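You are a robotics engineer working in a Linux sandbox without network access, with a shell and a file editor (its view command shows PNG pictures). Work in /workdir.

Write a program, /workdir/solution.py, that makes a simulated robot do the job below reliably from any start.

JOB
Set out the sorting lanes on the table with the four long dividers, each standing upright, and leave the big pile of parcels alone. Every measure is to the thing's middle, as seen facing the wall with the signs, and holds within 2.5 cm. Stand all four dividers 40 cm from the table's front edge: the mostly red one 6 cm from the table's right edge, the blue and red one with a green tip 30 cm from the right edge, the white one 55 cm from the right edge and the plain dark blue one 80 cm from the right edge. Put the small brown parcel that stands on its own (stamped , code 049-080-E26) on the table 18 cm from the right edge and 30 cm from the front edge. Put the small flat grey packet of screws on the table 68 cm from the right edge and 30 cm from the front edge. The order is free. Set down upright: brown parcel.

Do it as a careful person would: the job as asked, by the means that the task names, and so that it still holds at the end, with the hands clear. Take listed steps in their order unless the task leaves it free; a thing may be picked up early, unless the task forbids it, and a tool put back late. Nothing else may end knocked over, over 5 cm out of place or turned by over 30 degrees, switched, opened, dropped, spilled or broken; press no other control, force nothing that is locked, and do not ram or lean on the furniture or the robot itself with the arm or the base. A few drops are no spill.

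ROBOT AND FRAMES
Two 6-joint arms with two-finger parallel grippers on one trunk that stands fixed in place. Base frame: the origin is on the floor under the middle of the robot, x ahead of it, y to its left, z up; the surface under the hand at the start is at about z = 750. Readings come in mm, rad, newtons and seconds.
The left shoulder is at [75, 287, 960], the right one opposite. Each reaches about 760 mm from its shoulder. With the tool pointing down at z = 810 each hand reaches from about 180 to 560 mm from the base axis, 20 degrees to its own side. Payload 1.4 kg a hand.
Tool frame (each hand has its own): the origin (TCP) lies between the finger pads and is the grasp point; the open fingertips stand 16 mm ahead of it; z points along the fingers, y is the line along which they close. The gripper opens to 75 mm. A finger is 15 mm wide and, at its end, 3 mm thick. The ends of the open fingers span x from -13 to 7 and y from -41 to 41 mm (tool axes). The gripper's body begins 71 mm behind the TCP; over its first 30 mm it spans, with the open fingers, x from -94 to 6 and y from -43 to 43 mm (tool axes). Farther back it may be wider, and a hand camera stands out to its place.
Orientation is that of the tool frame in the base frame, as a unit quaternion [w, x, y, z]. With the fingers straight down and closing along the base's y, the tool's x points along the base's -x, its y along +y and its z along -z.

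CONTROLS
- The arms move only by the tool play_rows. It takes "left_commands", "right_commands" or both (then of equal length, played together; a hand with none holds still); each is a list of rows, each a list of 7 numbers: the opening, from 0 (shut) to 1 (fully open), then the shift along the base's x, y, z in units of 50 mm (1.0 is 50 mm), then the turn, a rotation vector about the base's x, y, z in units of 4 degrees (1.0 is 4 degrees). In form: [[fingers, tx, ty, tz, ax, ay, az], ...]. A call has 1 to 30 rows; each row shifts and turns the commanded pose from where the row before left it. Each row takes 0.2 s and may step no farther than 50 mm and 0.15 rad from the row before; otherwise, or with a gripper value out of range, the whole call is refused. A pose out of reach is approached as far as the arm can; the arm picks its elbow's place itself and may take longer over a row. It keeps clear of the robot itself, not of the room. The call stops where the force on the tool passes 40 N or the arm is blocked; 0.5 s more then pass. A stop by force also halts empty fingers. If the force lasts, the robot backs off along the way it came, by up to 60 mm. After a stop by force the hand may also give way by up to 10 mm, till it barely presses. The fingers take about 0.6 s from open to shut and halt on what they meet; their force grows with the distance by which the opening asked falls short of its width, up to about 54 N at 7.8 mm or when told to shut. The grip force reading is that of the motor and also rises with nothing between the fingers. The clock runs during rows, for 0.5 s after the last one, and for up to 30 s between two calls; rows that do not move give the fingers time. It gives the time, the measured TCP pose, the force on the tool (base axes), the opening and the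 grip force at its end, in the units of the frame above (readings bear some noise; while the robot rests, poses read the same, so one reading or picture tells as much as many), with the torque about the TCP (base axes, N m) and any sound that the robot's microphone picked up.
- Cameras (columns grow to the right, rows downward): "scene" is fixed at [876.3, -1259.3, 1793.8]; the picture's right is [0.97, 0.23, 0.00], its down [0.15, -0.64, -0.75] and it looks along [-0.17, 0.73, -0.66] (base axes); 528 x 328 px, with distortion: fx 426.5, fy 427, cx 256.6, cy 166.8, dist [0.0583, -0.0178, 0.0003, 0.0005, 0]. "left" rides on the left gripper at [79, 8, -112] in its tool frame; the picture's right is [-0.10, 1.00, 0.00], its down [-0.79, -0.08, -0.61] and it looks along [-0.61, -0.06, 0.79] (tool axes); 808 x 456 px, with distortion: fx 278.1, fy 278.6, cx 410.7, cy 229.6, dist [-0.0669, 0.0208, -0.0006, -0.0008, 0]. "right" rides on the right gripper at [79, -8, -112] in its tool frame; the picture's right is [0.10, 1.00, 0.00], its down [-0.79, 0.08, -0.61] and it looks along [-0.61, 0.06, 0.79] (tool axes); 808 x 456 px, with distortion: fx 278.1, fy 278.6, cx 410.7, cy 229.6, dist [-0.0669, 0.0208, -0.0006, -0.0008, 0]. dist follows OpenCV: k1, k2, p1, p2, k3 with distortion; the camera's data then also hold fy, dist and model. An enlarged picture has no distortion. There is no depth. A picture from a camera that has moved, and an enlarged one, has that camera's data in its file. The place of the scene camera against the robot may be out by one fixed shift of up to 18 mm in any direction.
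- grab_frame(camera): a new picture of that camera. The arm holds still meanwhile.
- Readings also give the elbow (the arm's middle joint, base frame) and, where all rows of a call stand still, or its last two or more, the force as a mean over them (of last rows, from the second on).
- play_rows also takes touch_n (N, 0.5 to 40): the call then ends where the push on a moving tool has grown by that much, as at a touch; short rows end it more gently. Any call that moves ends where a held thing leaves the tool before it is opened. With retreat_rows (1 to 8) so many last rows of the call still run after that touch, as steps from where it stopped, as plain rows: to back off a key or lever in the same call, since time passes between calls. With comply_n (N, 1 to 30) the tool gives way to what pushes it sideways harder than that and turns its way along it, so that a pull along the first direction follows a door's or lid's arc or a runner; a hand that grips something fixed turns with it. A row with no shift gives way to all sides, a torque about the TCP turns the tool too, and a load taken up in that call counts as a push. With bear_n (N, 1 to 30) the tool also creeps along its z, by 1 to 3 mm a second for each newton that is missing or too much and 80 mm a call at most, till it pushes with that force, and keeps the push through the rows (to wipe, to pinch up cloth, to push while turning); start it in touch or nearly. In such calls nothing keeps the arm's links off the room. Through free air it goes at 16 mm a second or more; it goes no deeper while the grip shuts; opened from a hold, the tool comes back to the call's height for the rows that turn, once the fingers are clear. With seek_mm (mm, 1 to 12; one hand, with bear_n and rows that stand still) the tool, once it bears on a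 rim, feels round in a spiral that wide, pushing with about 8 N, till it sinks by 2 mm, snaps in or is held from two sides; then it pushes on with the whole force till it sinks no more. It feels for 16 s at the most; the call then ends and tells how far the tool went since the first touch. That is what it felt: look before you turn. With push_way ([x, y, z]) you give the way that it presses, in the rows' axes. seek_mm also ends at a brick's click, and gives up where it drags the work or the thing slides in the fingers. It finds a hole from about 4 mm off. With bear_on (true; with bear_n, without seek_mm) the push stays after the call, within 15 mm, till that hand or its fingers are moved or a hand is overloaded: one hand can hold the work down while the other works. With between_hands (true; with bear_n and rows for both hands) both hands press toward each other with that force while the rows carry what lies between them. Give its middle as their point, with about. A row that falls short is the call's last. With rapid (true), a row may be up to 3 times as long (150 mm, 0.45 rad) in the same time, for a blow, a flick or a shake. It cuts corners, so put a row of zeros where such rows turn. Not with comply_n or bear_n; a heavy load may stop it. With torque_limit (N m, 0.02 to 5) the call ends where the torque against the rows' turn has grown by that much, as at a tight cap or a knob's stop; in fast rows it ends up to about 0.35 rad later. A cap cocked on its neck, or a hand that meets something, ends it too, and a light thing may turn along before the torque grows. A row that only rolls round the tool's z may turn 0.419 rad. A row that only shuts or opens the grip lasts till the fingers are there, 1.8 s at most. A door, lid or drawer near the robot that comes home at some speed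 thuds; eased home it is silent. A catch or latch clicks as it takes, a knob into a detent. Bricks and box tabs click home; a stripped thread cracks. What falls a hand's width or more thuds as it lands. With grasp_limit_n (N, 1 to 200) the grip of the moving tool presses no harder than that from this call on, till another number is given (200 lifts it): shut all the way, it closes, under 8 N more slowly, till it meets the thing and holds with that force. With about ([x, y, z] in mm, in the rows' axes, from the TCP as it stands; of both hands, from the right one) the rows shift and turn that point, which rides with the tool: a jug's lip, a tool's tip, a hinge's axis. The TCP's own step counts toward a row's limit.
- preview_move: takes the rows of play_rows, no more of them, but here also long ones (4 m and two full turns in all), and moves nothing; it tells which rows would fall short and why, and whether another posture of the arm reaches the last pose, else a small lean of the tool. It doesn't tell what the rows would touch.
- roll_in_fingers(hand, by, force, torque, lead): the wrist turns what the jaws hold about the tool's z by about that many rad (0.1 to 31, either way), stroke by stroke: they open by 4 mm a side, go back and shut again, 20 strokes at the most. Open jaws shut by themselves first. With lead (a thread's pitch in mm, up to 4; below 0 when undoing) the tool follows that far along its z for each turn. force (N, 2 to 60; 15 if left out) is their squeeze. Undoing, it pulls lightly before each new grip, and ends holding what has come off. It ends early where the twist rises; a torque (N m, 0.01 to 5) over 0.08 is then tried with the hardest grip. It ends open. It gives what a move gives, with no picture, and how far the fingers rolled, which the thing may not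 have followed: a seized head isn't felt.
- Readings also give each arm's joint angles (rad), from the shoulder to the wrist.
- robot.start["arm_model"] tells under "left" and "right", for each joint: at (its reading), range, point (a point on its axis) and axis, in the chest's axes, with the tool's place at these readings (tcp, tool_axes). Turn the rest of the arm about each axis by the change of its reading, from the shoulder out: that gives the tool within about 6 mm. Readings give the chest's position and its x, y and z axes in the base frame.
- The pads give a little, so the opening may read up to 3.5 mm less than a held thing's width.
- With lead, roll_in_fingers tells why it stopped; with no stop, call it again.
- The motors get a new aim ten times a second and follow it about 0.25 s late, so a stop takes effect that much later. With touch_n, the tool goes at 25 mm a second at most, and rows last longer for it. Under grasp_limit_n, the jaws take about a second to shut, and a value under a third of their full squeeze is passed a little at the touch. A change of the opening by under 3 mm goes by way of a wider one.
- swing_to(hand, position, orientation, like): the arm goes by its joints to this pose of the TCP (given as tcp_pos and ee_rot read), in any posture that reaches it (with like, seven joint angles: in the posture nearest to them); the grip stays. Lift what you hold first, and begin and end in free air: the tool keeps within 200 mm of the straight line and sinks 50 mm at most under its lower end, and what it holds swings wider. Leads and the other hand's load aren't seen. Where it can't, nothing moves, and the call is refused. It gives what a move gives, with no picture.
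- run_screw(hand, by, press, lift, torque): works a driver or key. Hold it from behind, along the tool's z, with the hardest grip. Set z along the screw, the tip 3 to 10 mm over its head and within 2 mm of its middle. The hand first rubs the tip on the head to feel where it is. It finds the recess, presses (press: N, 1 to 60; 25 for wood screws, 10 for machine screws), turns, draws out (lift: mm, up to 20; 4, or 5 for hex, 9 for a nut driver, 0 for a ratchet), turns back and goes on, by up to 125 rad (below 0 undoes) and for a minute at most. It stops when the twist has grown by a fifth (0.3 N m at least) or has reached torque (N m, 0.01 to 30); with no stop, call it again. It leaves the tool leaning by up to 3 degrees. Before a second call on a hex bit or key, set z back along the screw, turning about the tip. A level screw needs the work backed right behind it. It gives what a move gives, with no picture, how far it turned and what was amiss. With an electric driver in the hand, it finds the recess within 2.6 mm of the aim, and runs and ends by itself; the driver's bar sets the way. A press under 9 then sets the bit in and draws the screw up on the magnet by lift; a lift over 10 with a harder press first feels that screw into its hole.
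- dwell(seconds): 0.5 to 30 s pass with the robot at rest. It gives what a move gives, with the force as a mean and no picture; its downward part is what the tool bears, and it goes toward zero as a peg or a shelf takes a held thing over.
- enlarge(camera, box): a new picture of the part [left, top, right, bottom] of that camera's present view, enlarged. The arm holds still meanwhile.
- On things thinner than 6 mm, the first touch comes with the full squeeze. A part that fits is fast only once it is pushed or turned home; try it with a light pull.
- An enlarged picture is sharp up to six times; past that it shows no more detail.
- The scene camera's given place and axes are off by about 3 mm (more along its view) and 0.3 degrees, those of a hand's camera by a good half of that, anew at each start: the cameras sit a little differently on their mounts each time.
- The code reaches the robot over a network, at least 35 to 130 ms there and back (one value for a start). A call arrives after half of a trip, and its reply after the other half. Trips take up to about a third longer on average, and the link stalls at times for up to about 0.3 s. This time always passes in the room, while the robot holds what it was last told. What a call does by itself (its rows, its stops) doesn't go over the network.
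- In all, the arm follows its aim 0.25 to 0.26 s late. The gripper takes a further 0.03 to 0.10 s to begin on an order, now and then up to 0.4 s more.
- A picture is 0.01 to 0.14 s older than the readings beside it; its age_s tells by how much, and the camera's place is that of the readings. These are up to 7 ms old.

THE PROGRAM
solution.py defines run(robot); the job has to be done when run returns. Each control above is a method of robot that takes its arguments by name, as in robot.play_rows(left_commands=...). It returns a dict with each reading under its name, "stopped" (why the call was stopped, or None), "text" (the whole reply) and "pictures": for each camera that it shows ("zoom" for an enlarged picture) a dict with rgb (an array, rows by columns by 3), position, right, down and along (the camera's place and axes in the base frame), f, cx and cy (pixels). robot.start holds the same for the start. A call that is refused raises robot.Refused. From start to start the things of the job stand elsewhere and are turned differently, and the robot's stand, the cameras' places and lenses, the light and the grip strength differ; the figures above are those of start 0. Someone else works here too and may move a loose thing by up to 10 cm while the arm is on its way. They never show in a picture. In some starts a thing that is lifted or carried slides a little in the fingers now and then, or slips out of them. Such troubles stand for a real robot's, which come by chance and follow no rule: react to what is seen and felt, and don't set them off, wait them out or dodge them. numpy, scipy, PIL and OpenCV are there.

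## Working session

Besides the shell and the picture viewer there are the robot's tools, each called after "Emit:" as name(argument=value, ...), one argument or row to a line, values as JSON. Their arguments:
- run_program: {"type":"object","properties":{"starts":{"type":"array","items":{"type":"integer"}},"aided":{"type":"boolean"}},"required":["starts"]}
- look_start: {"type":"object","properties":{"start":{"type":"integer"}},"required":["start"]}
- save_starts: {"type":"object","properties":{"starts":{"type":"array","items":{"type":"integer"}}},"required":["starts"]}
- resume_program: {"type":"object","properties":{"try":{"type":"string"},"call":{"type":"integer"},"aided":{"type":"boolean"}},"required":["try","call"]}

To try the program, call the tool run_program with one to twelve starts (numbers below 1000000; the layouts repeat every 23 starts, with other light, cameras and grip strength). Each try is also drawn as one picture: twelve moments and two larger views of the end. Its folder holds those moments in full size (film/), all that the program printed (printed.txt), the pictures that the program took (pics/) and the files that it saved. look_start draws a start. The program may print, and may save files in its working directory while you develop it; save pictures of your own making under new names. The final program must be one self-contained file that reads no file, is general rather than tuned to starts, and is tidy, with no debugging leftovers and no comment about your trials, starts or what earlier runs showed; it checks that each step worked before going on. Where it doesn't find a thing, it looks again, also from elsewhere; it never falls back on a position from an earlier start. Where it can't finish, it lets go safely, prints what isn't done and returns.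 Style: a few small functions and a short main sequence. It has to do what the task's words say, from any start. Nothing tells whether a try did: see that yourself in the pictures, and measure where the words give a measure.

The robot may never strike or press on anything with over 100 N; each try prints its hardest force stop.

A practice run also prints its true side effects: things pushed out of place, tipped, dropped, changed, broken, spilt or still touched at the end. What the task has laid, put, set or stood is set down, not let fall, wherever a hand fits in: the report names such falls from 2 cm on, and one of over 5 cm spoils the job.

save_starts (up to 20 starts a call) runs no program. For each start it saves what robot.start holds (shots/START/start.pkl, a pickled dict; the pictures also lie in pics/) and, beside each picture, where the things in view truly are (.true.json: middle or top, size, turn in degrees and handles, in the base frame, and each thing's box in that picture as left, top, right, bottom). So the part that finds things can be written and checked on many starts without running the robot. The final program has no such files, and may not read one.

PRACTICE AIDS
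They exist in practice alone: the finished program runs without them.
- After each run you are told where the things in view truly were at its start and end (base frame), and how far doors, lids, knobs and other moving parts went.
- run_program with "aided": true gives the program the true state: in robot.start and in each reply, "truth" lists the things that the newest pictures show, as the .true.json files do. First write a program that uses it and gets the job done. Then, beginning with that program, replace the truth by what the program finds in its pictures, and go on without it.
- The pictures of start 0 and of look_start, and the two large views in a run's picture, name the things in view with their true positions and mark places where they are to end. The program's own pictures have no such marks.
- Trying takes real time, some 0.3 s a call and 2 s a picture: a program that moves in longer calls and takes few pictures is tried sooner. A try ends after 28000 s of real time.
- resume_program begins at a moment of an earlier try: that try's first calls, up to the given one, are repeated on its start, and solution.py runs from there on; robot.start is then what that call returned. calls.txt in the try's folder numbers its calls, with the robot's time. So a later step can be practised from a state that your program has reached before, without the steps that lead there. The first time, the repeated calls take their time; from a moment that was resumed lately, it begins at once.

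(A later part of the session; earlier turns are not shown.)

```bash
cd /workdir && ls && wc -l dev/main.py solution.py && cat dev/main.py | head -460
```

```text
dev
pics
runs
shots
solution.py
start0
v
  887 dev/main.py
  859 solution.py
 1746 total
"""Sets out the sorting lanes: four upright dividers, a parcel and a packet of screws.

A model of coloured boxes is fitted to the three cameras' pictures. That gives the table's edges, the things' poses and
the hands' true poses. The program looks, takes one step, and looks again, till everything is seen at its place.
Lengths are in mm and angles in degrees; a pose is a rotation matrix R and a place t in the base frame.
"""
from itertools import product

import cv2
import numpy as np
from scipy.spatial.transform import Rotation

TABLE_Z = 750.0
WOOD, RED, BLUE, GREEN, WHITE, DARK, BROWN, OTHER, UNKNOWN = range(9)
# Per tone, against the table's wood: log red/green, log blue/green, log brightness and its spread.
# The last row is red under a sheen.
TONES = np.array([(0, 0, -0.1, 0.45), (1.1, 0.3, -1.1, 0.6), (-0.22, 1.15, -0.8, 0.6),
                  (-0.65, -0.9, -1.0, 0.6), (-0.14, 0.45, 0.2, 0.45), (-0.18, 0.52, -1.3, 0.45),
                  (0.11, -0.05, -1.15, 0.35), (0.55, 0.65, -0.5, 0.4)], np.float32)
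BLOOM = 0.25  # pixels by which white spreads over its edges
GRID_STEP, GRID_PAD = 10, 40
GRID = np.stack(np.meshgrid(np.arange(-100, 1100, GRID_STEP), np.arange(-750, 750, GRID_STEP), indexing="ij"), -1)
# How far a fit may correct a pose: three shifts (mm) and three turns (rad).
SCENE_SPREAD = (10, 10, 10, 0.005, 0.005, 0.005)
HAND_SPREAD = (5, 5, 4, 0.05, 0.05, 0.05)
FLAT_SPREAD = (40, 40, 1e-3, 1e-6, 1e-6, 0.2)
LOOSE_SPREAD = (40, 40, 20, 0.1, 0.1, 0.2)
COARSE, FINE = (50, 35, 20, 10, 5), (10, 5, 3)  # how far each round of a fit looks for an edge
OPEN = 75.0
SAFE_Z = 875.0
# Places for the hands (ahead, outward, height, pitch) from which their cameras see the table's corner, or its top.
CORNER_LOOKOUTS = ((230, 480, 975, -15), (250, 530, 990, -8), (240, 440, 1000, -12))
LOOKOUTS = ((), (330, 120, 1020, 10), (330, 420, 1020, 10), (430, 260, 1020, 20))
PLATE = (166.0, 432.0)  # the front and the half width of the robot's base plate
CAGE_GAP, CAGE_Z, CAGE_PITCH = 7.3, 792.0, 22.0
LEG = 70.0  # how far a divider slides between two looks
NEARBY = 150.0  # how far from its last place a thing is sought first
LYING_Z = TABLE_Z + 21
MOST_STEPS = 8  # for each thing


def turn(roll=0.0, pitch=0.0, yaw=0.0):
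    return Rotation.from_euler("xyz", [roll, pitch, yaw], degrees=True).as_matrix()


def tool(pitch=0.0, yaw=0.0, roll=0.0):
    """The hand pointing down, its fingers swung forward by `pitch`, rolled about x and turned by `yaw`."""
    return turn(roll, 0, yaw) @ turn(pitch=180 - pitch)


def gripper(opening):
    """The corners of the two fingers and of the gripper's body, in the tool frame."""
    rings = [(-10, 4, 17), (-40, 12, -20), (-80, 24, -58), (-94, 24, -72)]
    finger = np.array([(x, opening / 2 + y, z) for back, thick, z in rings for x in (back, 7) for y in (0, thick)])
    return [finger * (1, -1, 1), finger, np.array(list(product((-94, 7), (-45, 45), (-66, -140))))]


def at_height(t, z):
    return np.array([t[0], t[1], z], float)


def heading(axis):
    """The direction of a two-ended axis on the table, from -90 to 90 degrees."""
    return (np.degrees(np.arctan2(axis[1], axis[0])) + 90) % 180 - 90


def balanced(rgb):
    """The picture's log colours, against those of the table's wood: the yellowest large part of it."""
    image = cv2.GaussianBlur(rgb.astype(np.float32), (0, 0), 0.6)
    (r, g, b), logs = image.transpose(2, 0, 1), np.log(image + 4)
    wood, pale = (r > 0.95 * g) & (r < 1.55 * g) & (b < 0.8 * g) & (g > 20), logs[..., 2] - logs[..., 1]
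    wood &= pale < np.percentile(pale[wood], 15) + 0.28
    wood &= g > np.percentile(g[wood], 30)
    return logs - np.median(logs[wood], 0)


def tone_maps(rgb):
    """For each pixel, how likely it is of each tone."""
    logs = balanced(rgb)
    u, v, light = logs[..., :1] - logs[..., 1:2], logs[..., 2:] - logs[..., 1:2], logs.mean(2, keepdims=True)
    far = ((u - TONES[:, 0]) ** 2 + (v - TONES[:, 1]) ** 2) / 0.17 ** 2 + ((light - TONES[:, 2]) / TONES[:, 3]) ** 2
    odds = np.exp(-0.5 * (far - far.min(2, keepdims=True)))
    odds[..., RED] += odds[..., -1]
    return odds[..., :-1] / odds[..., :-1].sum(2, keepdims=True)


def sample(image, uv):
    return cv2.remap(image, np.clip(uv, -9, 9999).astype(np.float32), None, cv2.INTER_LINEAR)


def entry(box, eye, slope):
    """How far along each ray it enters the box; infinite where it misses."""
    a, b = (box[0:6:2] - eye)[:, None] * slope, (box[1:6:2] - eye)[:, None] * slope
    enter, leave = np.minimum(a, b).max(0), np.maximum(a, b).min(0)
    return np.where((enter <= leave) & (leave > 0), enter, np.inf)


class Body:
    """A pose (R, t) that a fit may correct by about `spread`."""

    def put(self, R, t, spread=FLAT_SPREAD):
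        self.R, self.t, self.spread, self.fix = R, np.array(t, float), np.array(spread, float), np.zeros(6)
        return self

    def nudge(self, step):
        self.R, self.t = Rotation.from_rotvec(step[3:]).as_matrix() @ self.R, self.t + step[:3]
        self.fix = self.fix + step


class View(Body):
    """One picture, undistorted and sorted into tones, with its camera's pose."""

    def __init__(self, picture, spread):
        fy, distortion = picture.get("fy", picture["f"]), np.array(picture.get("dist", np.zeros(5)), float)
        self.K = np.array([[picture["f"], 0, picture["cx"]], [0, fy, picture["cy"]], [0, 0, 1]])
        rgb = cv2.undistort(np.ascontiguousarray(picture["rgb"]), self.K, distortion)
        self.tones, self.rgb = tone_maps(rgb), cv2.GaussianBlur(rgb.astype(np.float32), (0, 0), 0.5)
        self.stride = 2 if spread == SCENE_SPREAD else 5
        self.pixels = np.stack(np.meshgrid(*[np.arange(0, n, self.stride) for n in rgb.shape[1::-1]]), -1)
        axes = np.array([picture["right"], picture["down"], picture["along"]]).T
        self.put(Rotation.from_matrix(axes).as_matrix(), picture["position"], spread)

    def project(self, points):
        p = (points - self.t) @ self.R @ self.K.T
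        depth = np.maximum(p[..., 2:], 1e-3)
        return p[..., :2] / depth, depth[..., 0]

    def cast(self, uv, things):
        """The tone and the thing (its number, or -1) that the model shows at these pixels."""
        rays = np.c_[uv, np.ones(len(uv))] @ (self.R @ np.linalg.inv(self.K)).T
        nearest, tone, owner = np.full(len(uv), np.inf), np.full(len(uv), OTHER), np.full(len(uv), -1)
        for number, thing in enumerate(things):
            eye, slope = thing.local(self.t), 1 / (thing.R.T @ rays.T + 1e-9)
            near = np.flatnonzero(entry(thing.hull, eye, slope) < nearest)
            for box in thing.boxes(eye):
                depth = entry(box, eye, slope[:, near])
                hit = depth < nearest[near]
                nearest[near[hit]], tone[near[hit]], owner[near[hit]] = depth[hit], box[6], number
        return tone, owner

    def evidence(self, known):
        """Per sampled pixel, what speaks for each tone where no known thing is. White counts over the table only."""
        tones = self.tones[::self.stride, ::self.stride]
        shown = self.cast(self.pixels.reshape(-1, 2), known)[0].reshape(tones.shape[:2] + (1,))
        free = (shown == WOOD) | (shown == OTHER) & (np.arange(OTHER) != WHITE)
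        return (tones - 0.4 * (tones[..., :1] + tones[..., BROWN:])) * free


class Thing(Body):
    """Boxes (x from, to, y from, to, z from, to, tone) about its middle. The faces are what a search looks for."""

    def __init__(self, name, faces, trim=(), is_divider=False, patch=None):
        self.name, self.is_divider, self.patch = name, is_divider, patch
        self.parts, self.face_count = np.array([*faces, *trim], float), len(faces)
        self.hull = np.c_[self.parts[:, 0:6:2].min(0), self.parts[:, 1:6:2].max(0)].ravel()
        self.found, self.top = False, np.zeros(3)

    def local(self, points):
        return (points - self.t) @ self.R

    @property
    def yaw(self):
        return heading(self.R[:, 0])

    @property
    def upright(self):
        return self.R[2, 2] > 0.9

    def outline(self, t, yaw, span=None):
        """The corners of its outline on the table for this place and turn, or of a strip with another span."""
        (x0, x1), (y0, y1) = self.hull[:2], span or (self.hull[2:4] if self.upright else self.hull[4:])
        return np.array([(x0, y0), (x1, y0), (x1, y1), (x0, y1)]) @ turn(yaw=yaw)[:2, :2].T + t[:2]

    def boxes(self, eye):
        """Its boxes as seen from this point: a divider's two faces bear the same print, so its bands swap ends."""
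        if self.is_divider and eye[1] > 0:
            return self.parts[:, [1, 0, 2, 3, 4, 5, 6]] * [-1, -1, 1, 1, 1, 1, 1]
        return self.parts

    def marks(self, side):
        """Points spread over the faces, with their tones, as seen from this side of the thing."""
        for face in self.boxes((0, side, 0))[:self.face_count]:
            spans = [np.linspace(low, high, 2 * int(np.sqrt(high - low) / 2.5) + 1)[1::2] if high - low > 20
                     else [(low + high) / 2] for low, high in face[:6].reshape(3, 2)]
            for point in np.stack(np.meshgrid(*spans), -1).reshape(-1, 3):
                yield point, int(face[6])

    def edges(self, eye):
        """Points along the boxes' edges and the edges' directions, in the base frame."""
        points, ways = [np.zeros((0, 3))], [np.zeros((0, 3))]
        for box in self.boxes(self.local(eye)):
            limits = box[:6].reshape(3, 2)
            for axis, (low, high) in enumerate(limits):
                if high - low > 20 and box[6] != UNKNOWN:
                    along = np.linspace(low, high, int(np.sqrt(high - low)) + 2)[1:-1]
                    grid = np.meshgrid(*[along if k == axis else limits[k] for k in range(3)])
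                    points.append(np.stack(grid, -1).reshape(-1, 3))
                    ways.append(np.tile(np.eye(3)[axis], (len(points[-1]), 1)))
        return np.vstack(points) @ self.R.T + self.t, np.vstack(ways) @ self.R.T


def divider(name, *bands, patch=None):
    """A board between two end plates. Its bands (end, tone) run left to right on either face. A plain one shows
    its top only by a darker patch: (x from, to, z), the steps to lighter strips, and the weights of the colours."""
    starts = [-360] + [end for end, _ in bands]
    faces = [(start, end, -2.5, 2.5, -37.3, 33.5, tone) for start, (end, tone) in zip(starts, bands)]
    trim = [(-360, 360, -2.5, 2.5, 33.5, 34, WHITE)]
    for side in (-1, 1):
        trim += [(side * 363 - 3, side * 363 + 3, -21, 21, -36, 36, WHITE),
                 (side * 366 - 0.1, side * 366 + 0.1, -20, 20, -35, 35, UNKNOWN)]
    return Thing(name, faces, trim, is_divider=True, patch=patch)


def sharpen(view, uv, normals, tones):
    """Shift edge pixels along their normals to where the colour changes fastest."""
    steps = np.arange(-2.5, 2.6, 0.5)
    colours = sample(view.rgb, uv[:, None] + steps[:, None] * normals[:, None])
    change = ((colours[:, 2:] - colours[:, :-2]) * (colours[:, -3:-2] - colours[:, 2:3])).sum(2)
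    weights = np.maximum(change - 0.6 * change.max(1, keepdims=True), 1e-6)
    bloom = BLOOM * np.diff((tones == WHITE) * 1.0, axis=0)[0]
    return uv + (weights @ steps[1:-1] / weights.sum(1) + bloom)[:, None] * normals


def match_edges(view, things, thing, reach):
    """Where the picture shows the thing's edges within `reach` mm: model points, image normals, pixels."""
    points, ways = thing.edges(view.t)
    uv, depth = view.project(points)
    along = view.project(points + ways)[0] - uv
    normals = along[:, ::-1] * [1, -1] / (np.linalg.norm(along, axis=1, keepdims=True) + 1e-9)
    keep = (depth > 40) & (uv > 3).all(1) & (uv < np.array(view.tones.shape[1::-1]) - 4).all(1)
    points, uv, depth, normals = points[keep], uv[keep], depth[keep], normals[keep]
    tones, owners = (part.reshape(2, -1) for part in view.cast(np.r_[uv - 0.5 * normals, uv + 0.5 * normals], things))
    tones[tones == BROWN] = WOOD
    keep = (tones[0] != tones[1]) & (tones != UNKNOWN).all(0) & (owners == things.index(thing)).any(0)
    points, uv, depth, normals, tones = points[keep], uv[keep], depth[keep], normals[keep], tones[:, keep]
    if not len(points):
        return points, normals, uv
    reach = np.clip(reach * view.K[0, 0] / depth, 2.5, 45)[:, None]
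    steps = np.arange(-int(reach.max()) - 3, int(reach.max()) + 4)
    seen = sample(view.tones, uv[:, None] + steps[:, None] * normals[:, None])
    seen[..., WOOD] += seen[..., BROWN]
    sides = [np.take_along_axis(seen, np.minimum(tone, BROWN)[:, None, None], 2)[..., 0] for tone in tones]
    for k in (0, 1):
        sides[k] = np.where((tones[k] == OTHER)[:, None], seen[..., :DARK].sum(2) - sides[1 - k], sides[k])
    rise = cv2.filter2D(sides[1] - sides[0], -1, np.array([[-0.4, -0.6, 0, 0.6, 0.4]], np.float32))
    best = np.where(np.abs(steps) <= reach, rise - 0.3 * np.abs(steps) / reach, -9).argmax(1)
    good = rise[np.arange(len(best)), best] > 1.1
    uv = sharpen(view, uv + steps[best, None] * normals, normals, tones)
    return points[good], normals[good], uv[good]


def fit(views, things, free, reaches):
    """Correct the free views and things till the model's edges lie on those in the pictures."""
    for reach in reaches:
        matches = [(view, thing, *match_edges(view, things, thing, reach))
                   for view in views for thing in things if view in free or thing in free]
        matches = [(view, thing, thing.local(points), *rest) for view, thing, points, *rest in matches]
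        for scale in (reach / 3, reach / 6, reach / 12):
            spread = np.concatenate([body.spread for body in free])
            normal, pull = np.diag(spread ** -2.0), -np.concatenate([body.fix for body in free]) / spread ** 2
            for view, thing, points, normals, found in matches:
                points = points @ thing.R.T + thing.t
                uv, depth = view.project(points)
                miss = ((found - uv) * normals).sum(1)
                slope = (normals @ view.K[:2] - (normals * uv).sum(1)[:, None] * [0, 0, 1]) @ view.R.T / depth[:, None]
                jacobian = np.zeros((len(miss), len(free), 6))
                for body, sign in ((thing, 1), (view, -1)):
                    if body in free:
                        jacobian[:, free.index(body)] = sign * np.c_[slope, np.cross(points - body.t, slope)]
                jacobian = jacobian.reshape(len(miss), 6 * len(free))
                weight = 0.1 / (np.maximum(scale * view.K[0, 0] / depth, 0.7) ** 2 + miss ** 2)
                normal += jacobian.T @ (jacobian * weight[:, None])
                pull += jacobian.T @ (weight * miss)
            for body, step in zip(free, np.linalg.solve(normal, pull).reshape(-1, 6)):
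                body.nudge(step)


def support(views, others, thing):
    """How well the pictures bear out the thing's pose: a score, and the share of its pixels that agree."""
    hits, misses = [], 20.0
    for view in views:
        inside = view.cast(view.pixels.reshape(-1, 2), [thing])[1].reshape(view.pixels.shape[:2]) == 0
        uv = view.pixels[cv2.dilate(inside.astype(np.uint8), np.ones((5, 5))) > 0]
        shown, owner = view.cast(uv, others + [thing])
        tones = view.tones[uv[:, 1], uv[:, 0]]
        own, around = (owner == len(others)) & (shown != WOOD) & (shown < OTHER), shown == WOOD
        own &= (shown != WHITE) | np.isin(view.cast(uv, others)[0], (WOOD, RED, BLUE, GREEN, BROWN))
        agree = tones[own, shown[own]]
        hits += [*np.bincount(shown[own], agree, OTHER)]
        misses += (1 - agree - tones[own, DARK]).sum() + tones[around, RED:DARK].sum()
    share = sum(hits) / (sum(hits) + misses)
    return np.sqrt(hits).sum() * share ** 2, share


def agreement(view, things):
    """The share of the pixels of the modelled boards and labels that the picture bears out."""
    shown = view.cast(view.pixels.reshape(-1, 2), things)[0]
    own = np.flatnonzero((shown > WOOD) & (shown < DARK))
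    tones = view.tones[::view.stride, ::view.stride].reshape(-1, OTHER)[own]
    return tones[np.arange(len(own)), shown[own]].sum() / (1 + (1 - tones[:, DARK]).sum())


def refit(view, things):
    """Play in the wrist can turn a camera by degrees: if a view fits badly, fit it afresh from poses round about."""
    R, t = view.R, view.t
    results = [(agreement(view, things) + 0.03, R, t)]
    for roll, pitch in ((0, 0), (4, 0), (-4, 0), (0, 5), (0, -5)):
        if max(result[0] for result in results) < 0.8:
            fit([view.put(turn(roll, pitch) @ R, t, HAND_SPREAD)], things, [view], COARSE)
            results.append((agreement(view, things), view.R, view.t))
    if len(results) > 1:
        view.put(*max(results, key=lambda result: result[0])[1:], HAND_SPREAD)


def find_top(views, things, board):
    """Gather what its darker patch says about which edge of a lying divider is the top, and turn the model to match."""
    (start, end, z), beside, colour = board.patch
    spots = np.array([[(x + dx, z + dz) for x in range(start, end, 2)] for dx, dz in [(0, 0), *beside]])
    spots = spots @ (board.R[:, ::2] * (-np.sign(board.R[2, 1]), 1)).T
    for view, way in product(views, (1, -1)):
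        uv = view.project(board.t + way * spots)[0]
        owners = view.cast(uv.reshape(-1, 2), things)[1].reshape(len(uv), -1)
        clear = ((owners == things.index(board)) & (sample(view.tones, uv)[..., int(board.parts[0, 6])] > 0.5)).all(0)
        if clear.mean() > 0.3:
            shade = np.log(sample(view.rgb, uv)[:, clear] + 4) @ colour
            board.top += way * board.R[:, 2] * (np.clip(np.median((shade[1:] - shade[0]).min(0)), 0, 1) - 0.3)
    if board.top @ board.R[:, 2] < 0:
        board.R = board.R * (-1, 1, -1)


def on_grid(view, image, z):
    return sample(image, view.project(np.dstack([GRID, np.full(GRID.shape[:2], z)]))[0] / view.stride)


def search(views, evidence, area, thing, R, z, count=3):
    """A few poses in the area, R turned about the vertical, at which the thing's faces fit the pictures best."""
    marks = [(R @ point, tone, side) for side in (-1, 1) for point, tone in thing.marks(side)]
    keys, maps = [(round(point[2]), tone, side) for point, tone, side in marks], {}
    for level, tone, side in set(keys):
        cells = np.dstack([GRID, np.full(area.shape, z + level)])
        seen = sum(on_grid(view, image[..., tone].copy(), z + level) * ((view.t - cells) @ R[:, 1] * side > 0)
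                   for view, image in zip(views, evidence))
        maps[level, tone, side] = np.pad((seen - (tone == WHITE) * cv2.blur(seen, (17, 17))) * area, GRID_PAD)
    yaws, totals = range(-180, 180, 3), []
    for yaw in yaws:
        offsets = np.round(np.array([mark[0] for mark in marks]) @ turn(yaw=yaw).T / GRID_STEP).astype(int) + GRID_PAD
        totals.append(sum(maps[key][i:i + area.shape[0], j:j + area.shape[1]] for key, (i, j, _) in zip(keys, offsets)))
    best, turns = np.max(totals, 0), np.argmax(totals, 0)
    for _ in range(count):
        cell = np.unravel_index(best.argmax(), best.shape)
        pose = turn(yaw=yaws[turns[cell]]) @ R, at_height(GRID[cell], z)
        yield pose
        away = (np.dstack([GRID, np.full(area.shape, z)]) - pose[1]) @ pose[0]
        best[(np.abs(away) < thing.hull[1::2] + 40).all(2)] = -np.inf


def table_corner(views, known):
    """The front right corner of the wood that these views show near the robot."""
    wood = 0
    for view in views:
        tones = view.tones[::view.stride, ::view.stride]
        clear = view.cast(view.pixels.reshape(-1, 2), known)[1].reshape(tones.shape[:2]) < 0
        wood = wood + on_grid(view, (tones[..., WOOD] + tones[..., BROWN] - 0.4) * clear, TABLE_Z)
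    wood = wood * (GRID[..., 0] < 350)
    return GRID.reshape(-1, 2)[wood[::-1, ::-1].cumsum(0).cumsum(1)[::-1, ::-1].argmax()]


def corner_contrast(view, table):
    """How much more wood the view shows just inside the table's corner than just beyond either of its edges."""
    def wood(ahead, left):
        spots = np.array(list(product(range(8, 32, 4), range(8, 32, 4), [0]))) * (ahead, left, 0)
        tones = sample(view.tones, view.project(spots @ table.R.T + table.t)[0][None])
        return (tones[..., WOOD] + tones[..., BROWN]).mean()

    return wood(1, 1) - max(wood(-1, 1), wood(1, -1))


class Hand:
    """One arm. Its pose (R, t) is the reading, corrected by what its camera last showed."""

    def __init__(self, robot, side):
        self.robot, self.side, self.sign, self.opening = robot, side, 1 if side == "left" else -1, OPEN
        self.lean, self.shift = np.eye(3), np.zeros(3)
        self.read(robot.start)

    def read(self, reply):
        self.width = reply[self.side + "_width"]
        self.R = self.lean @ Rotation.from_quat(np.roll(reply[self.side + "_ee_rot"], -1)).as_matrix()
        self.t = self.shift + reply[self.side + "_tcp_pos"]

    def stretch(self, t, R):
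        """How much farther the arm could reach than to this pose."""
        return 500 - np.linalg.norm(t - 260 * R[:, 2] - (45, 300 * self.sign, 960))

    def view(self):
        """A new picture from the hand's camera, with the gripper blanked out."""
        view = View(self.robot.grab_frame(camera=self.side)["pictures"][self.side], HAND_SPREAD)
        view.put(self.lean @ view.R, self.t + self.lean @ (view.t - self.t + self.shift), HAND_SPREAD)
        self.mount = view.R.T @ self.R, (self.t - view.t) @ view.R
        for part in gripper(self.width):
            corners = cv2.convexHull(view.project(part @ self.R.T + self.t)[0].astype(np.int32))
            hidden = cv2.fillConvexPoly(np.zeros(view.tones.shape[:2], np.uint8), corners, 1) > 0
            view.tones[hidden] = np.arange(OTHER) == DARK
        return view

    def learn(self, view):
        """Take over the pose of the latest view, after that has been fitted to the room."""
        R, t = view.R @ self.mount[0], view.t + view.R @ self.mount[1]
        self.lean = Rotation.from_matrix(R @ self.R.T @ self.lean).as_matrix()
        self.shift, self.R, self.t = self.shift + t - self.t, Rotation.from_matrix(R).as_matrix(), t

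    def play(self, shift, spin, count, **options):
        row = [self.opening / OPEN, *(np.array(shift) / 50 / count), *(np.degrees(spin) / 4 / count)]
        reply = self.robot.play_rows(**{self.side + "_commands": [[float(value) for value in row]] * count}, **options)
        self.read(reply)
        return not reply["stopped"]

    def way(self, t, R):
        return t - self.t, Rotation.from_matrix((self.R if R is None else R) @ self.R.T).as_rotvec()

    def move(self, t, R=None, pace=40, **options):
        """One straight move, at about `pace` mm a row; false if it was stopped on the way."""
        shift, spin = self.way(t, R)
        count = int(min(30, 1 + max(np.linalg.norm(shift), 330 * np.linalg.norm(spin)) / pace))
        return self.play(shift, spin, count, **options)

    def go(self, t, R, within=3.0, pace=40):
        """Move, and make up for what the soft joints leave over. Where the hand is held up, it stops pushing."""
        for pushes, most in enumerate((30, 20, 15, 15), 1):
            moved = self.move(t, R, pace)
            miss, twist = map(np.linalg.norm, self.way(t, R))
            if moved and miss > most:
                self.move(self.t - pushes * (t - self.t), pace=pace)
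            if not moved or miss > most or miss < within and twist < 0.02:
                break
        return miss < 10

    def touch_down(self, depth=20):
        """Go down till something is felt, and try once more, since the joints' friction can feel like a touch."""
        t = self.t - (0, 0, depth)
        if not self.move(t, pace=4, touch_n=8):
            self.move(t, pace=4, touch_n=12)

    def jaws(self, opening, **options):
        self.opening = opening
        self.play((0, 0, 0), (0, 0, 0), 2, **options)

    def cage(self):
        """Narrow the jaws round a board without touching it, and give their gap, which is a millimetre uncertain."""
        for wider in (15, 23, 34):
            self.jaws(wider)
            self.jaws(CAGE_GAP)
            if self.width < CAGE_GAP + 0.4:
                break
        # With an order below their gap, the jaws would snap shut on a board that touches both.
        self.opening = self.width + 1
        return self.width

    def rise(self, z):
        if self.t[2] < z - 5:
```

```bash
cd /workdir && sed -n 461,900p dev/main.py
```

```text
            self.move(at_height(self.t, z), pace=25)

    def let_go(self):
        """Set down what is held, and get clear of it."""
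        if self.opening == 0:
            self.touch_down(self.t[2] - TABLE_Z)
        self.jaws(OPEN)
        self.rise(SAFE_Z)

    def perch(self, x=270, y=260, z=1010, pitch=5):
        """Go to a place high above the table, from where the camera sees much of it."""
        self.rise(920)
        self.opening = OPEN
        self.move(np.array([x, self.sign * y, z]), tool(pitch))


class Room:
    """What is known of the table and of the things on it, and the means to look at them."""

    def __init__(self, robot):
        self.robot, self.hands = robot, [Hand(robot, "right"), Hand(robot, "left")]
        self.plate = Thing("base plate", [(-100, 170, -440, 440, 790, 860, UNKNOWN)]).put(turn(), (0, 0, 0))
        # The table's origin is its front right corner. Its rim, its far parts and the pile are left unread.
        self.table = Thing("table", [(-2, 1200, 1, 1700, -2.5, -2, WOOD)],
                           [(-1.8, 1200, 1.2, 1700, -40, -2.5, UNKNOWN), (900, 1300, -20, 1800, -40, 1, UNKNOWN),
                            (-20, 1300, 1200, 1800, -40, 1, UNKNOWN), (320, 1100, 1205, 1700, 0, 525, UNKNOWN)])
        green = divider("green-tipped divider", (170, BLUE), (308, RED), (360, GREEN))
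        red = divider("red divider", (284, RED), (360, BLUE))
        blue = divider("blue divider", (360, BLUE), patch=((165, 205, 0), [(-80, 0)], (2, 0, -2)))
        white = divider("white divider", (360, WHITE), patch=((145, 245, 4), [(0, 11), (0, -14)], (13, 13, 13)))
        self.parcel = Thing("parcel", [(-33, 58, -28, 28, 39, 40, WHITE)],
                            [(-65, 65, -33, 33, -40, 38.5, BROWN), (-65, 65, -33, 33, 38.5, 39, WOOD)])
        self.packet = Thing("packet", [(-38, 38, -28.5, 28.5, -1, 0, WHITE)])
        self.things = [green, red, blue, white, self.parcel, self.packet]
        self.goals = {red: (400, 60), self.parcel: (300, 180), green: (400, 300), white: (400, 550),
                      self.packet: (300, 680), blue: (400, 800)}

    def loose(self, but=None):
        return [thing for thing in self.things if thing.found and thing is not but]

    def known(self, but=None):
        return [self.plate, self.table] + self.loose(but)

    def locate(self, views, thing, reaches=COARSE, within=np.inf):
        """Search the table for the thing in each of its postures, and keep the pose that the pictures support best."""
        others, last = self.known(but=thing), thing.t[:2] if thing.found else self.table.t[:2]
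        results = [(1.2 * support(views, others, thing)[0], thing.R, thing.t, thing.spread)] if thing.found else []
        evidence = [view.evidence(others) for view in views]
        cells = self.table.local(np.dstack([GRID, GRID[..., 0]]))[..., :2]
        area = ((cells > -30) & (cells < (950 if thing.is_divider else 520, 1200))).all(2)
        area &= np.linalg.norm(GRID - last, axis=2) < within
        for roll, height in {self.parcel: [(0, 40)], self.packet: [(0, 8)]}.get(thing, [(0, 36), (90, 21)]):
            spread = LOOSE_SPREAD if roll else FLAT_SPREAD
            poses = search(views, evidence, area, thing, turn(roll), TABLE_Z + height)
            R, t = max(poses, key=lambda pose: support(views, others, thing.put(*pose)))
            for flip in range(0, 360, 180 if roll else 360 if thing.is_divider else 90):
                fit(views, others + [thing.put(turn(yaw=flip) @ R, t, spread)], [thing], reaches)
                if np.linalg.norm(thing.fix[3:]) < 0.5 and np.linalg.norm(thing.t[:2] - last) < within:
                    results.append((support(views, others, thing)[0], thing.R, thing.t, spread))
        _, R, t, spread = max(results, key=lambda result: result[0], default=(0, R, t, spread))
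        for step in (30, 8) if thing.is_divider else ():
            shifted = [t + R[:, 0] * step * k for k in (0, -1, 1, -2, 2, -3, 3)]
            t = max(shifted, key=lambda t: support(views, others, thing.put(R, t)))
        thing.found = support(views, others, thing.put(R, t, spread))[1] > 0.4 or not reaches

    def scene_view(self):
        return View(self.robot.grab_frame(camera="scene")["pictures"]["scene"], SCENE_SPREAD)

    def learn(self, views):
        """Take the hands' poses from the last two of these fitted views, and which way up fallen dividers belong."""
        for hand, view in zip(self.hands, views[-2:]):
            hand.learn(view)
        for thing in self.known():
            if thing.patch and not thing.upright:
                find_top(views, self.known(), thing)

    def survey(self, lookout):
        """Find the table's edges, the things, and how the cameras truly sit; false if the edges don't show clearly."""
        views = []
        for place in (lookout, ()):
            for hand in self.hands:
                hand.perch(*place)
            views += [hand.view() for hand in self.hands]
        self.table.put(turn(), (*table_corner(views[:2], [self.plate]), TABLE_Z))
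        self.scene = self.scene_view()
        views.append(self.scene)
        for alone, together in (((), COARSE), (COARSE, FINE)):
            for thing in self.things:
                thing.found = False
            for thing in self.things:
                self.locate(views, thing, alone)
            fit(views, self.known(), views + [self.table] + self.loose(), together)
        self.table.found = corner_contrast(views[0], self.table) > 0.6
        if self.table.found:
            self.learn(views[:4])
        return self.table.found

    def look(self, things, within=NEARBY):
        """New pictures from where the hands are: find these things again, and the hands' true poses."""
        moving = [hand.view() for hand in self.hands]
        views = moving + [self.scene_view().put(self.scene.R, self.scene.t, SCENE_SPREAD)]
        for thing in self.loose():
            thing.put(thing.R, thing.t, thing.spread)
        fit(views, self.known(), moving + [thing for thing in things if thing.found], COARSE[2:])
        for view in moving:
            refit(view, self.known())
        for thing in self.things:
            if thing in things:
                self.locate(views, thing, within=within)
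            elif thing.found and support(views, self.known(but=thing), thing)[1] < 0.4:
                before = thing.R, thing.t, thing.spread
                self.locate(views, thing, within=NEARBY)
                if not thing.found:
                    thing.put(*before).found = True
        fit(views, self.known(), moving + [thing for thing in things if thing.found], FINE)
        self.learn(moving)
        return all(thing.found for thing in things)

    def look_around(self):
        """Look at everything with the hands out of the way, and from other places while something is missing."""
        for place in LOOKOUTS:
            for hand in self.hands:
                hand.perch(*place)
            if self.look([thing for thing in self.things if not (place and thing.found)], np.inf):
                break

    def goal(self, thing):
        """The thing's place. A divider may keep a little short of it, to stay clear of the robot's base plate."""
        t = self.table.t + self.table.R @ (*self.goals[thing], thing.t[2] - TABLE_Z)
        if thing.is_divider:
            t[0] += np.clip(PLATE[0] + 366 - t[0], 0, 12)
        return t

    def placed(self, thing):
        if not (self.table.found and thing.found and thing.upright):
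            return False
        miss = np.abs(self.goal(thing) - thing.t).max()
        return miss < 8 and abs(thing.yaw - self.table.yaw) < 4 if thing.is_divider else miss < 12

    def clearance(self, thing, outline):
        """The least gap on the table between this outline and all things but the one."""
        return min((gap(outline, other.outline(other.t, other.yaw)) for other in self.loose(but=thing)), default=np.inf)

    def fits(self, thing, t):
        """Whether the parcel or the packet can be set down here, with room for the fingers."""
        return self.table.local(t)[1] > 60 and self.clearance(thing, thing.outline(t, self.table.yaw)) > 25

    def free(self, thing, t, yaw):
        """Whether the thing can go straight to this pose without coming nearer to the others than it may."""
        way = zip(np.linspace(thing.t, t, 20), np.linspace(thing.yaw, yaw, 20))
        gaps = [self.clearance(thing, thing.outline(*pose)) for pose in way]
        return min(gaps[1:]) > np.clip(gaps[0] - 2, -12, 4)

    def elbow_room(self, thing, t, R, opening):
        """How near the hand, at this pose, comes to the other things and to the robot's base plate."""
        parts = gripper(opening) + [np.array([(x, y, -95) for x in (55, 100) for y in (-25, 25)])]
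        points = np.vstack([(part[:, None] + part).reshape(-1, 3) / 2 for part in parts]) @ R.T + t
        others = [(other.local(points), other.hull + (other is self.plate) * np.array([0, 14, 0, 0, 0, 0]))
                  for other in self.known(but=thing) if other is not self.table]
        return min(np.maximum(hull[0::2] - local, local - hull[1::2]).max(1).min() for local, hull in others)

    def choose(self, thing, opening, spots, poses):
        """A hand, and the first of the spots whose poses are well within its reach and clear of the other things."""
        options = []
        for rank, spot in enumerate(spots):
            clear = min(self.elbow_room(thing, t, R, opening) for t, R in poses(spot))
            for hand in self.hands:
                stretch = min(hand.stretch(at_height(t, z), R) for t, R in poses(spot) for z in (t[2], SAFE_Z + 20))
                options.append(((min(clear, stretch, 6), -rank, stretch), hand, spot))
        return max(options, key=lambda option: option[0])[1:]


def gap(one, other):
    """The gap between two rectangles along their best separating side; below zero they overlap."""
    axes = np.vstack([np.diff(one[:3], axis=0), np.diff(other[:3], axis=0)])
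    axes = axes / np.linalg.norm(axes, axis=1, keepdims=True)
    a, b = one @ axes.T, other @ axes.T
    return np.maximum(a.min(0) - b.max(0), b.min(0) - a.max(0)).max()


def straddle(room, hand, thing, grip, opening):
    """Bring the open fingers down beside the thing, to the pose that grip() gives for it as it now lies."""
    hand.jaws(opening, grasp_limit_n=200)
    height, low, clear = SAFE_Z + 20, False, min(room.elbow_room(thing, *grip(), opening), 0)
    for _ in range(7):
        t, R = grip()
        hand.go(at_height(t, height), R)
        if not room.look([thing]) or room.elbow_room(thing, *grip(), opening) < clear - 5:
            break
        t, R = grip()
        near = np.linalg.norm((t - hand.t)[:2]) < 12
        if near and low and hand.go(at_height(t, height), R, 1.0):
            hand.move(t, R, pace=10, touch_n=14)
            if hand.t[2] < t[2] + 22 and hand.go(t, R) and room.look([thing]) and np.abs(grip()[0] - hand.t).max() < 10:
                return True
            near = False
        height, low = t[2] + 60 if near else SAFE_Z, near
        hand.rise(height)
    return False


def carry(room, thing, place):
    """Pick the parcel or the packet up, only just off the table if the way is free, and set it down at this place."""
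    def grip():
        return thing.t + (0, 0, 15), tool(10, thing.yaw)

    hand, _ = room.choose(thing, OPEN, [None], lambda _: [grip(), (place, tool(10))])
    if not straddle(room, hand, thing, grip, OPEN):
        return
    if thing is room.packet:
        # The fingertips must get under the bag's seam, so they go down to the table.
        hand.touch_down()
    hand.jaws(0, grasp_limit_n=18)
    if hand.width > 30:
        lift = np.array([0, 0, 16 if room.free(thing, place, room.table.yaw) else 100])
        spin = turn(yaw=room.table.yaw - thing.yaw)
        origin, (t, R) = (hand.t, hand.R), (place + spin @ (hand.t - thing.t), spin @ hand.R)
        if hand.go(hand.t + lift, hand.R, pace=10) and hand.go(t + lift, R, pace=15):
            thing.put(spin @ thing.R, place)
        elif hand.width > 30:
            t, R = origin
            hand.go(t + lift, R, pace=15)
        if hand.width > 30:
            hand.go(t + (0, 0, 7), R, pace=8)
            hand.touch_down(12)
    hand.jaws(OPEN)


def next_leg(room, board):
    """The next pose on a standing divider's way: straight for its place, else ahead or sideways first."""
    miss, yaw = room.goal(board) - board.t, board.yaw + np.clip(room.table.yaw - board.yaw, -8, 8)
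    if np.abs(miss).max() < 5 and abs(room.table.yaw - board.yaw) < 2:
        return None
    near_end = board.t - turn(yaw=board.yaw) @ (366, 0, 0)
    if abs(near_end[1]) > PLATE[1] - 20 and abs(board.t[1] + miss[1]) < PLATE[1] - 60:
        # Its near end has to pass the corner of the robot's base plate.
        short = PLATE[0] + 22 - near_end[0]
        miss = np.array([short, 0.25 * short * np.sign(near_end[1]), 0] if short > 8 else [max(miss[0], 0), miss[1], 0])
    for way in (miss, miss * (1, 0, 0), miss * (0, 1, 0)):
        leg = way * min(1, LEG / max(np.linalg.norm(way), 1))
        if (way is miss or np.linalg.norm(leg) > 5) and room.free(board, board.t + leg, yaw):
            return board.t + leg, yaw
    return None


def drag(hand, board, t, yaw, play):
    """One leg with the board between the fingers. It follows lengthwise, and its far end sideways, only while
    a twist of the hand takes up its play and wedges it; so each leg ahead or back also swings the far end a little."""
    held = (hand.t - board.t) @ turn(yaw=board.yaw)
    ahead, aside, _ = (t - board.t) @ turn(yaw=board.yaw)
    far = aside + 366 * np.radians(yaw - board.yaw)
    swing = np.copysign(max(abs(far) * (abs(far) > 8), max(0.25 * abs(ahead), 6) * (abs(ahead) > 4)), far)
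    yaw += np.degrees((swing - far) / 366)
    twist = np.sign(swing) * play
    hand.move(hand.t, tool(CAGE_PITCH, board.yaw + twist), pace=8)
    place = t + turn(yaw=yaw) @ (held[0], held[1], min(hand.t[2], CAGE_Z) - t[2])
    hand.move(place, tool(CAGE_PITCH, yaw + twist), pace=12)
    board.put(turn(yaw=yaw), t)


def slide(room, board):
    """Slide a standing divider between nearly shut fingers, which hold it upright without squeezing the thin board."""
    def pose(along, t, yaw):
        return t + turn(yaw=yaw) @ (along, 0, CAGE_Z - t[2]), tool(CAGE_PITCH, yaw)

    ends = (board.t, board.yaw), (room.goal(board), room.table.yaw)
    hand, along = room.choose(board, 30, range(-120, -300, -20), lambda along: [pose(along, *end) for end in ends])
    if not straddle(room, hand, board, lambda: pose(along, board.t, board.yaw), 30):
        return
    play = 3.3 + 2 * (hand.cage() - 5.9)
    for _ in range(10):
        leg, held = next_leg(room, board), (hand.t - board.t) @ turn(yaw=board.yaw)
        if leg is None or abs(held[1]) > 15 or abs(held[0] - along) > 60:
            break
        drag(hand, board, *leg, play)
        if not (room.look([board]) and board.upright):
            break
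        play = np.clip((play + np.degrees(abs(hand.R[:, 1] @ board.R[:, 0]))) / 2 + 0.4, 2, 10)
    hand.move(hand.t, tool(CAGE_PITCH, board.yaw), pace=8)
    hand.jaws(30)


def lying_frame(board):
    """The axes of a lying divider: along it away from the robot, to its left, and up from its face."""
    along, up = board.R[:, 0] * np.sign(board.R[0, 0]), board.R[:, 1] * np.sign(board.R[2, 1])
    return np.array([along, np.cross(up, along), up]).T


def free_lane(room, board):
    """Where a lying divider can be stood up, between the things to the right and left of its near end:
    it lands beyond its foot, and the hand leans out beyond its top edge."""
    near_end = board.t - 366 * lying_frame(board)[:, 0]
    spans = [(other.t[1], other.outline(other.t, other.yaw)[:, 1]) for other in room.loose(but=board)]
    right, left = (95, 160) if board.R[1, 2] > 0 else (160, 95)
    least = max([span.max() + right for y, span in spans if y < near_end[1]] + [room.table.t[1] + 95])
    most = min([span.min() - left for y, span in spans if y > near_end[1]] + [room.table.t[1] + 1000])
    y = np.clip(board.t[1], least + 5, most - 5) if least + 10 < most else (least + most) / 2
    return np.array([max(room.goal(board)[0], PLATE[0] + 390), y, LYING_Z])


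def draw_in(room, hand, board, lane):
    """Lift the lying divider in the hand just clear, take it to the lane and lay it down there."""
    def bring(x, z, roll=0, slope=0):
        frame = turn(roll, -slope, room.table.yaw)
        return hand.go((x, lane[1], z) + frame @ held, frame @ grip, pace=10)

    frame = lying_frame(board)
    near_end = board.t - 366 * frame[:, 0]
    held, face = (hand.t - near_end) @ frame, frame.T @ board.R
    grip = tool(np.degrees(np.arcsin(frame[:, 0] @ hand.R[:, 2])))
    start, end = max(near_end[0], room.table.t[0] - 45), lane[0] - 366
    # An overhanging end plate must pass, square and level, between the table's edge and the robot's base plate.
    done = (bring(start, max(near_end[2] + 5, LYING_Z - 6), slope=np.degrees(frame[2, 0]))
            and any(bring(start, LYING_Z + 14, roll) and bring(end, LYING_Z + 14, roll) for roll in (0, 3, -3))
            and bring(end, LYING_Z - 1))
    if not done:
        hand.touch_down(hand.t[2] - LYING_Z)
    frame = hand.R @ grip.T
    board.put(frame @ face, hand.t + frame @ ((366, 0, 0) - held), LOOSE_SPREAD)


def lay_out(room, board):
    """Take a fallen divider across its width and lay it flat in a free lane."""
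    def pose(along, side, roll, outward):
        # The jaws are hardly wider than the board: one finger goes down beside it first, and the hand rolls about that.
        frame = lying_frame(board)
        R = frame @ tool(15, 0, -side * roll)
        tip = board.t + frame @ (along, side * (OPEN / 2 + outward), -10)
        tip[2] = max(tip[2], TABLE_Z + 4)
        return tip - R @ (0, side * OPEN / 2, 16), R

    def poses(spot):
        return [pose(*spot, 15, 8), pose(*spot, 0, -6), (lane + (spot[0], 0, 30), tool(15))]

    lane = free_lane(room, board)
    hand, spot = room.choose(board, OPEN, product(range(0, -200, -20), (-1, 1)), poses)
    if not straddle(room, hand, board, lambda: pose(*spot, 15, 8), OPEN):
        return
    hand.go(*pose(*spot, 15, -3), pace=5)
    hand.move(*pose(*spot, 0, -6), pace=8)
    hand.touch_down()
    hand.jaws(0, grasp_limit_n=14)
    if hand.width > 62 and room.look([board]):
        draw_in(room, hand, board, lane)
    hand.jaws(OPEN)


def roll_up(room, board):
    """Put a finger under the top edge of a lying divider and roll it onto its feet, between the open fingers."""
    def pose(along, tilt, inward):
        lane, R = turn(yaw=board.yaw), tool(CAGE_PITCH, board.yaw, -side * min(tilt, 48))
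        foot = at_height(board.t, TABLE_Z) + lane @ (along, -36 * side, 0)
        top = foot + lane @ turn(-side * tilt) @ (0, -21 * side, 72)
        return top + R @ (0, -15 * side, 3) - lane @ (0, inward * side, 0), R

    side = np.sign(board.R[1, 2])
    board.put(turn(-90 * side, 0, board.yaw), at_height(board.t, LYING_Z))
    hand, along = room.choose(board, 36, range(0, -200, -20), lambda along: [pose(along, 90, -28), pose(along, 0, 8)])
    if not straddle(room, hand, board, lambda: pose(along, 90, -28), 36):
        return
    hand.touch_down()
    skim = hand.t[2] + 5
    if all(hand.go(at_height(t, skim), R, 2.0, pace=6) for t, R in (pose(along, 90, -28), pose(along, 90, 5))):
        if all(hand.move(*pose(along, tilt, 8), pace=8) for tilt in (75, 60, 45, 30, 15, 0)):
            board.put(turn(yaw=board.yaw), (board.t[0], board.t[1] - 65 * side, TABLE_Z + 36))


def parking(room, thing, board):
    """If the parcel or the packet hinders this divider: its own place, or else the nearest one out of the way."""
    def space(t):
        return min(gap(thing.outline(t, room.table.yaw), board.outline(stop, board.yaw)) for stop in stops)

    stops = np.linspace(board.t, room.goal(board) if board.upright else board.t, 8)
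    if not thing.found or space(thing.t) > 25:
        return None
    front = np.array([room.table.t[0] + 190, *thing.t[1:]])
    places = [room.goal(thing)] + [front + (0, way * step, 0) for step in range(0, 300, 10) for way in (1, -1)]
    return next((t for t in places if space(t) > 45 and room.fits(thing, t)), None)


def next_step(room, thing):
    """What can be done now to bring the thing nearer to its place, if anything: a step and what it works on."""
    if not thing.found or room.placed(thing):
        return None
    if not thing.is_divider:
        return (carry, thing, room.goal(thing)) if room.fits(thing, room.goal(thing)) else None
    if thing.upright and next_leg(room, thing):
        return slide, thing
    for small in (room.parcel, room.packet):
        place = parking(room, small, thing)
        if place is not None:
            return carry, small, place
    if thing.upright:
        return None
    near_end = thing.t - 366 * lying_frame(thing)[:, 0]
    settled = near_end[0] > max(room.table.t[0], PLATE[0]) + 8 and abs(thing.t[2] - LYING_Z) < 8
    in_lane = abs(free_lane(room, thing)[1] - thing.t[1]) < 15 and abs(thing.yaw) < 8
    return roll_up if settled and in_lane else lay_out, thing


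def set_out(room):
    """Look at everything and take the next step that can be taken, till there is none."""
    tries = dict.fromkeys(room.goals, 0)
    while True:
        room.look_around()
        steps = (next_step(room, thing) for thing in room.goals)
        step, *work = next((step for step in steps if step and tries[step[1]] < MOST_STEPS), [None])
        if not step:
            return
        tries[work[0]] += 1
        step(room, *work)


def run(robot):
    room = Room(robot)
    try:
        if any(room.survey(lookout) for lookout in CORNER_LOOKOUTS):
            set_out(room)
        else:
            print("The table's edges were not found, so nothing was moved.")
    except robot.Refused as refusal:
        print(f"Stopped, because a move was refused: {refusal}")
        for hand in room.hands:
            hand.let_go()
    for thing in room.goals:
        if not room.placed(thing):
            print(f"Not done: the {thing.name} is not at its place.")
```

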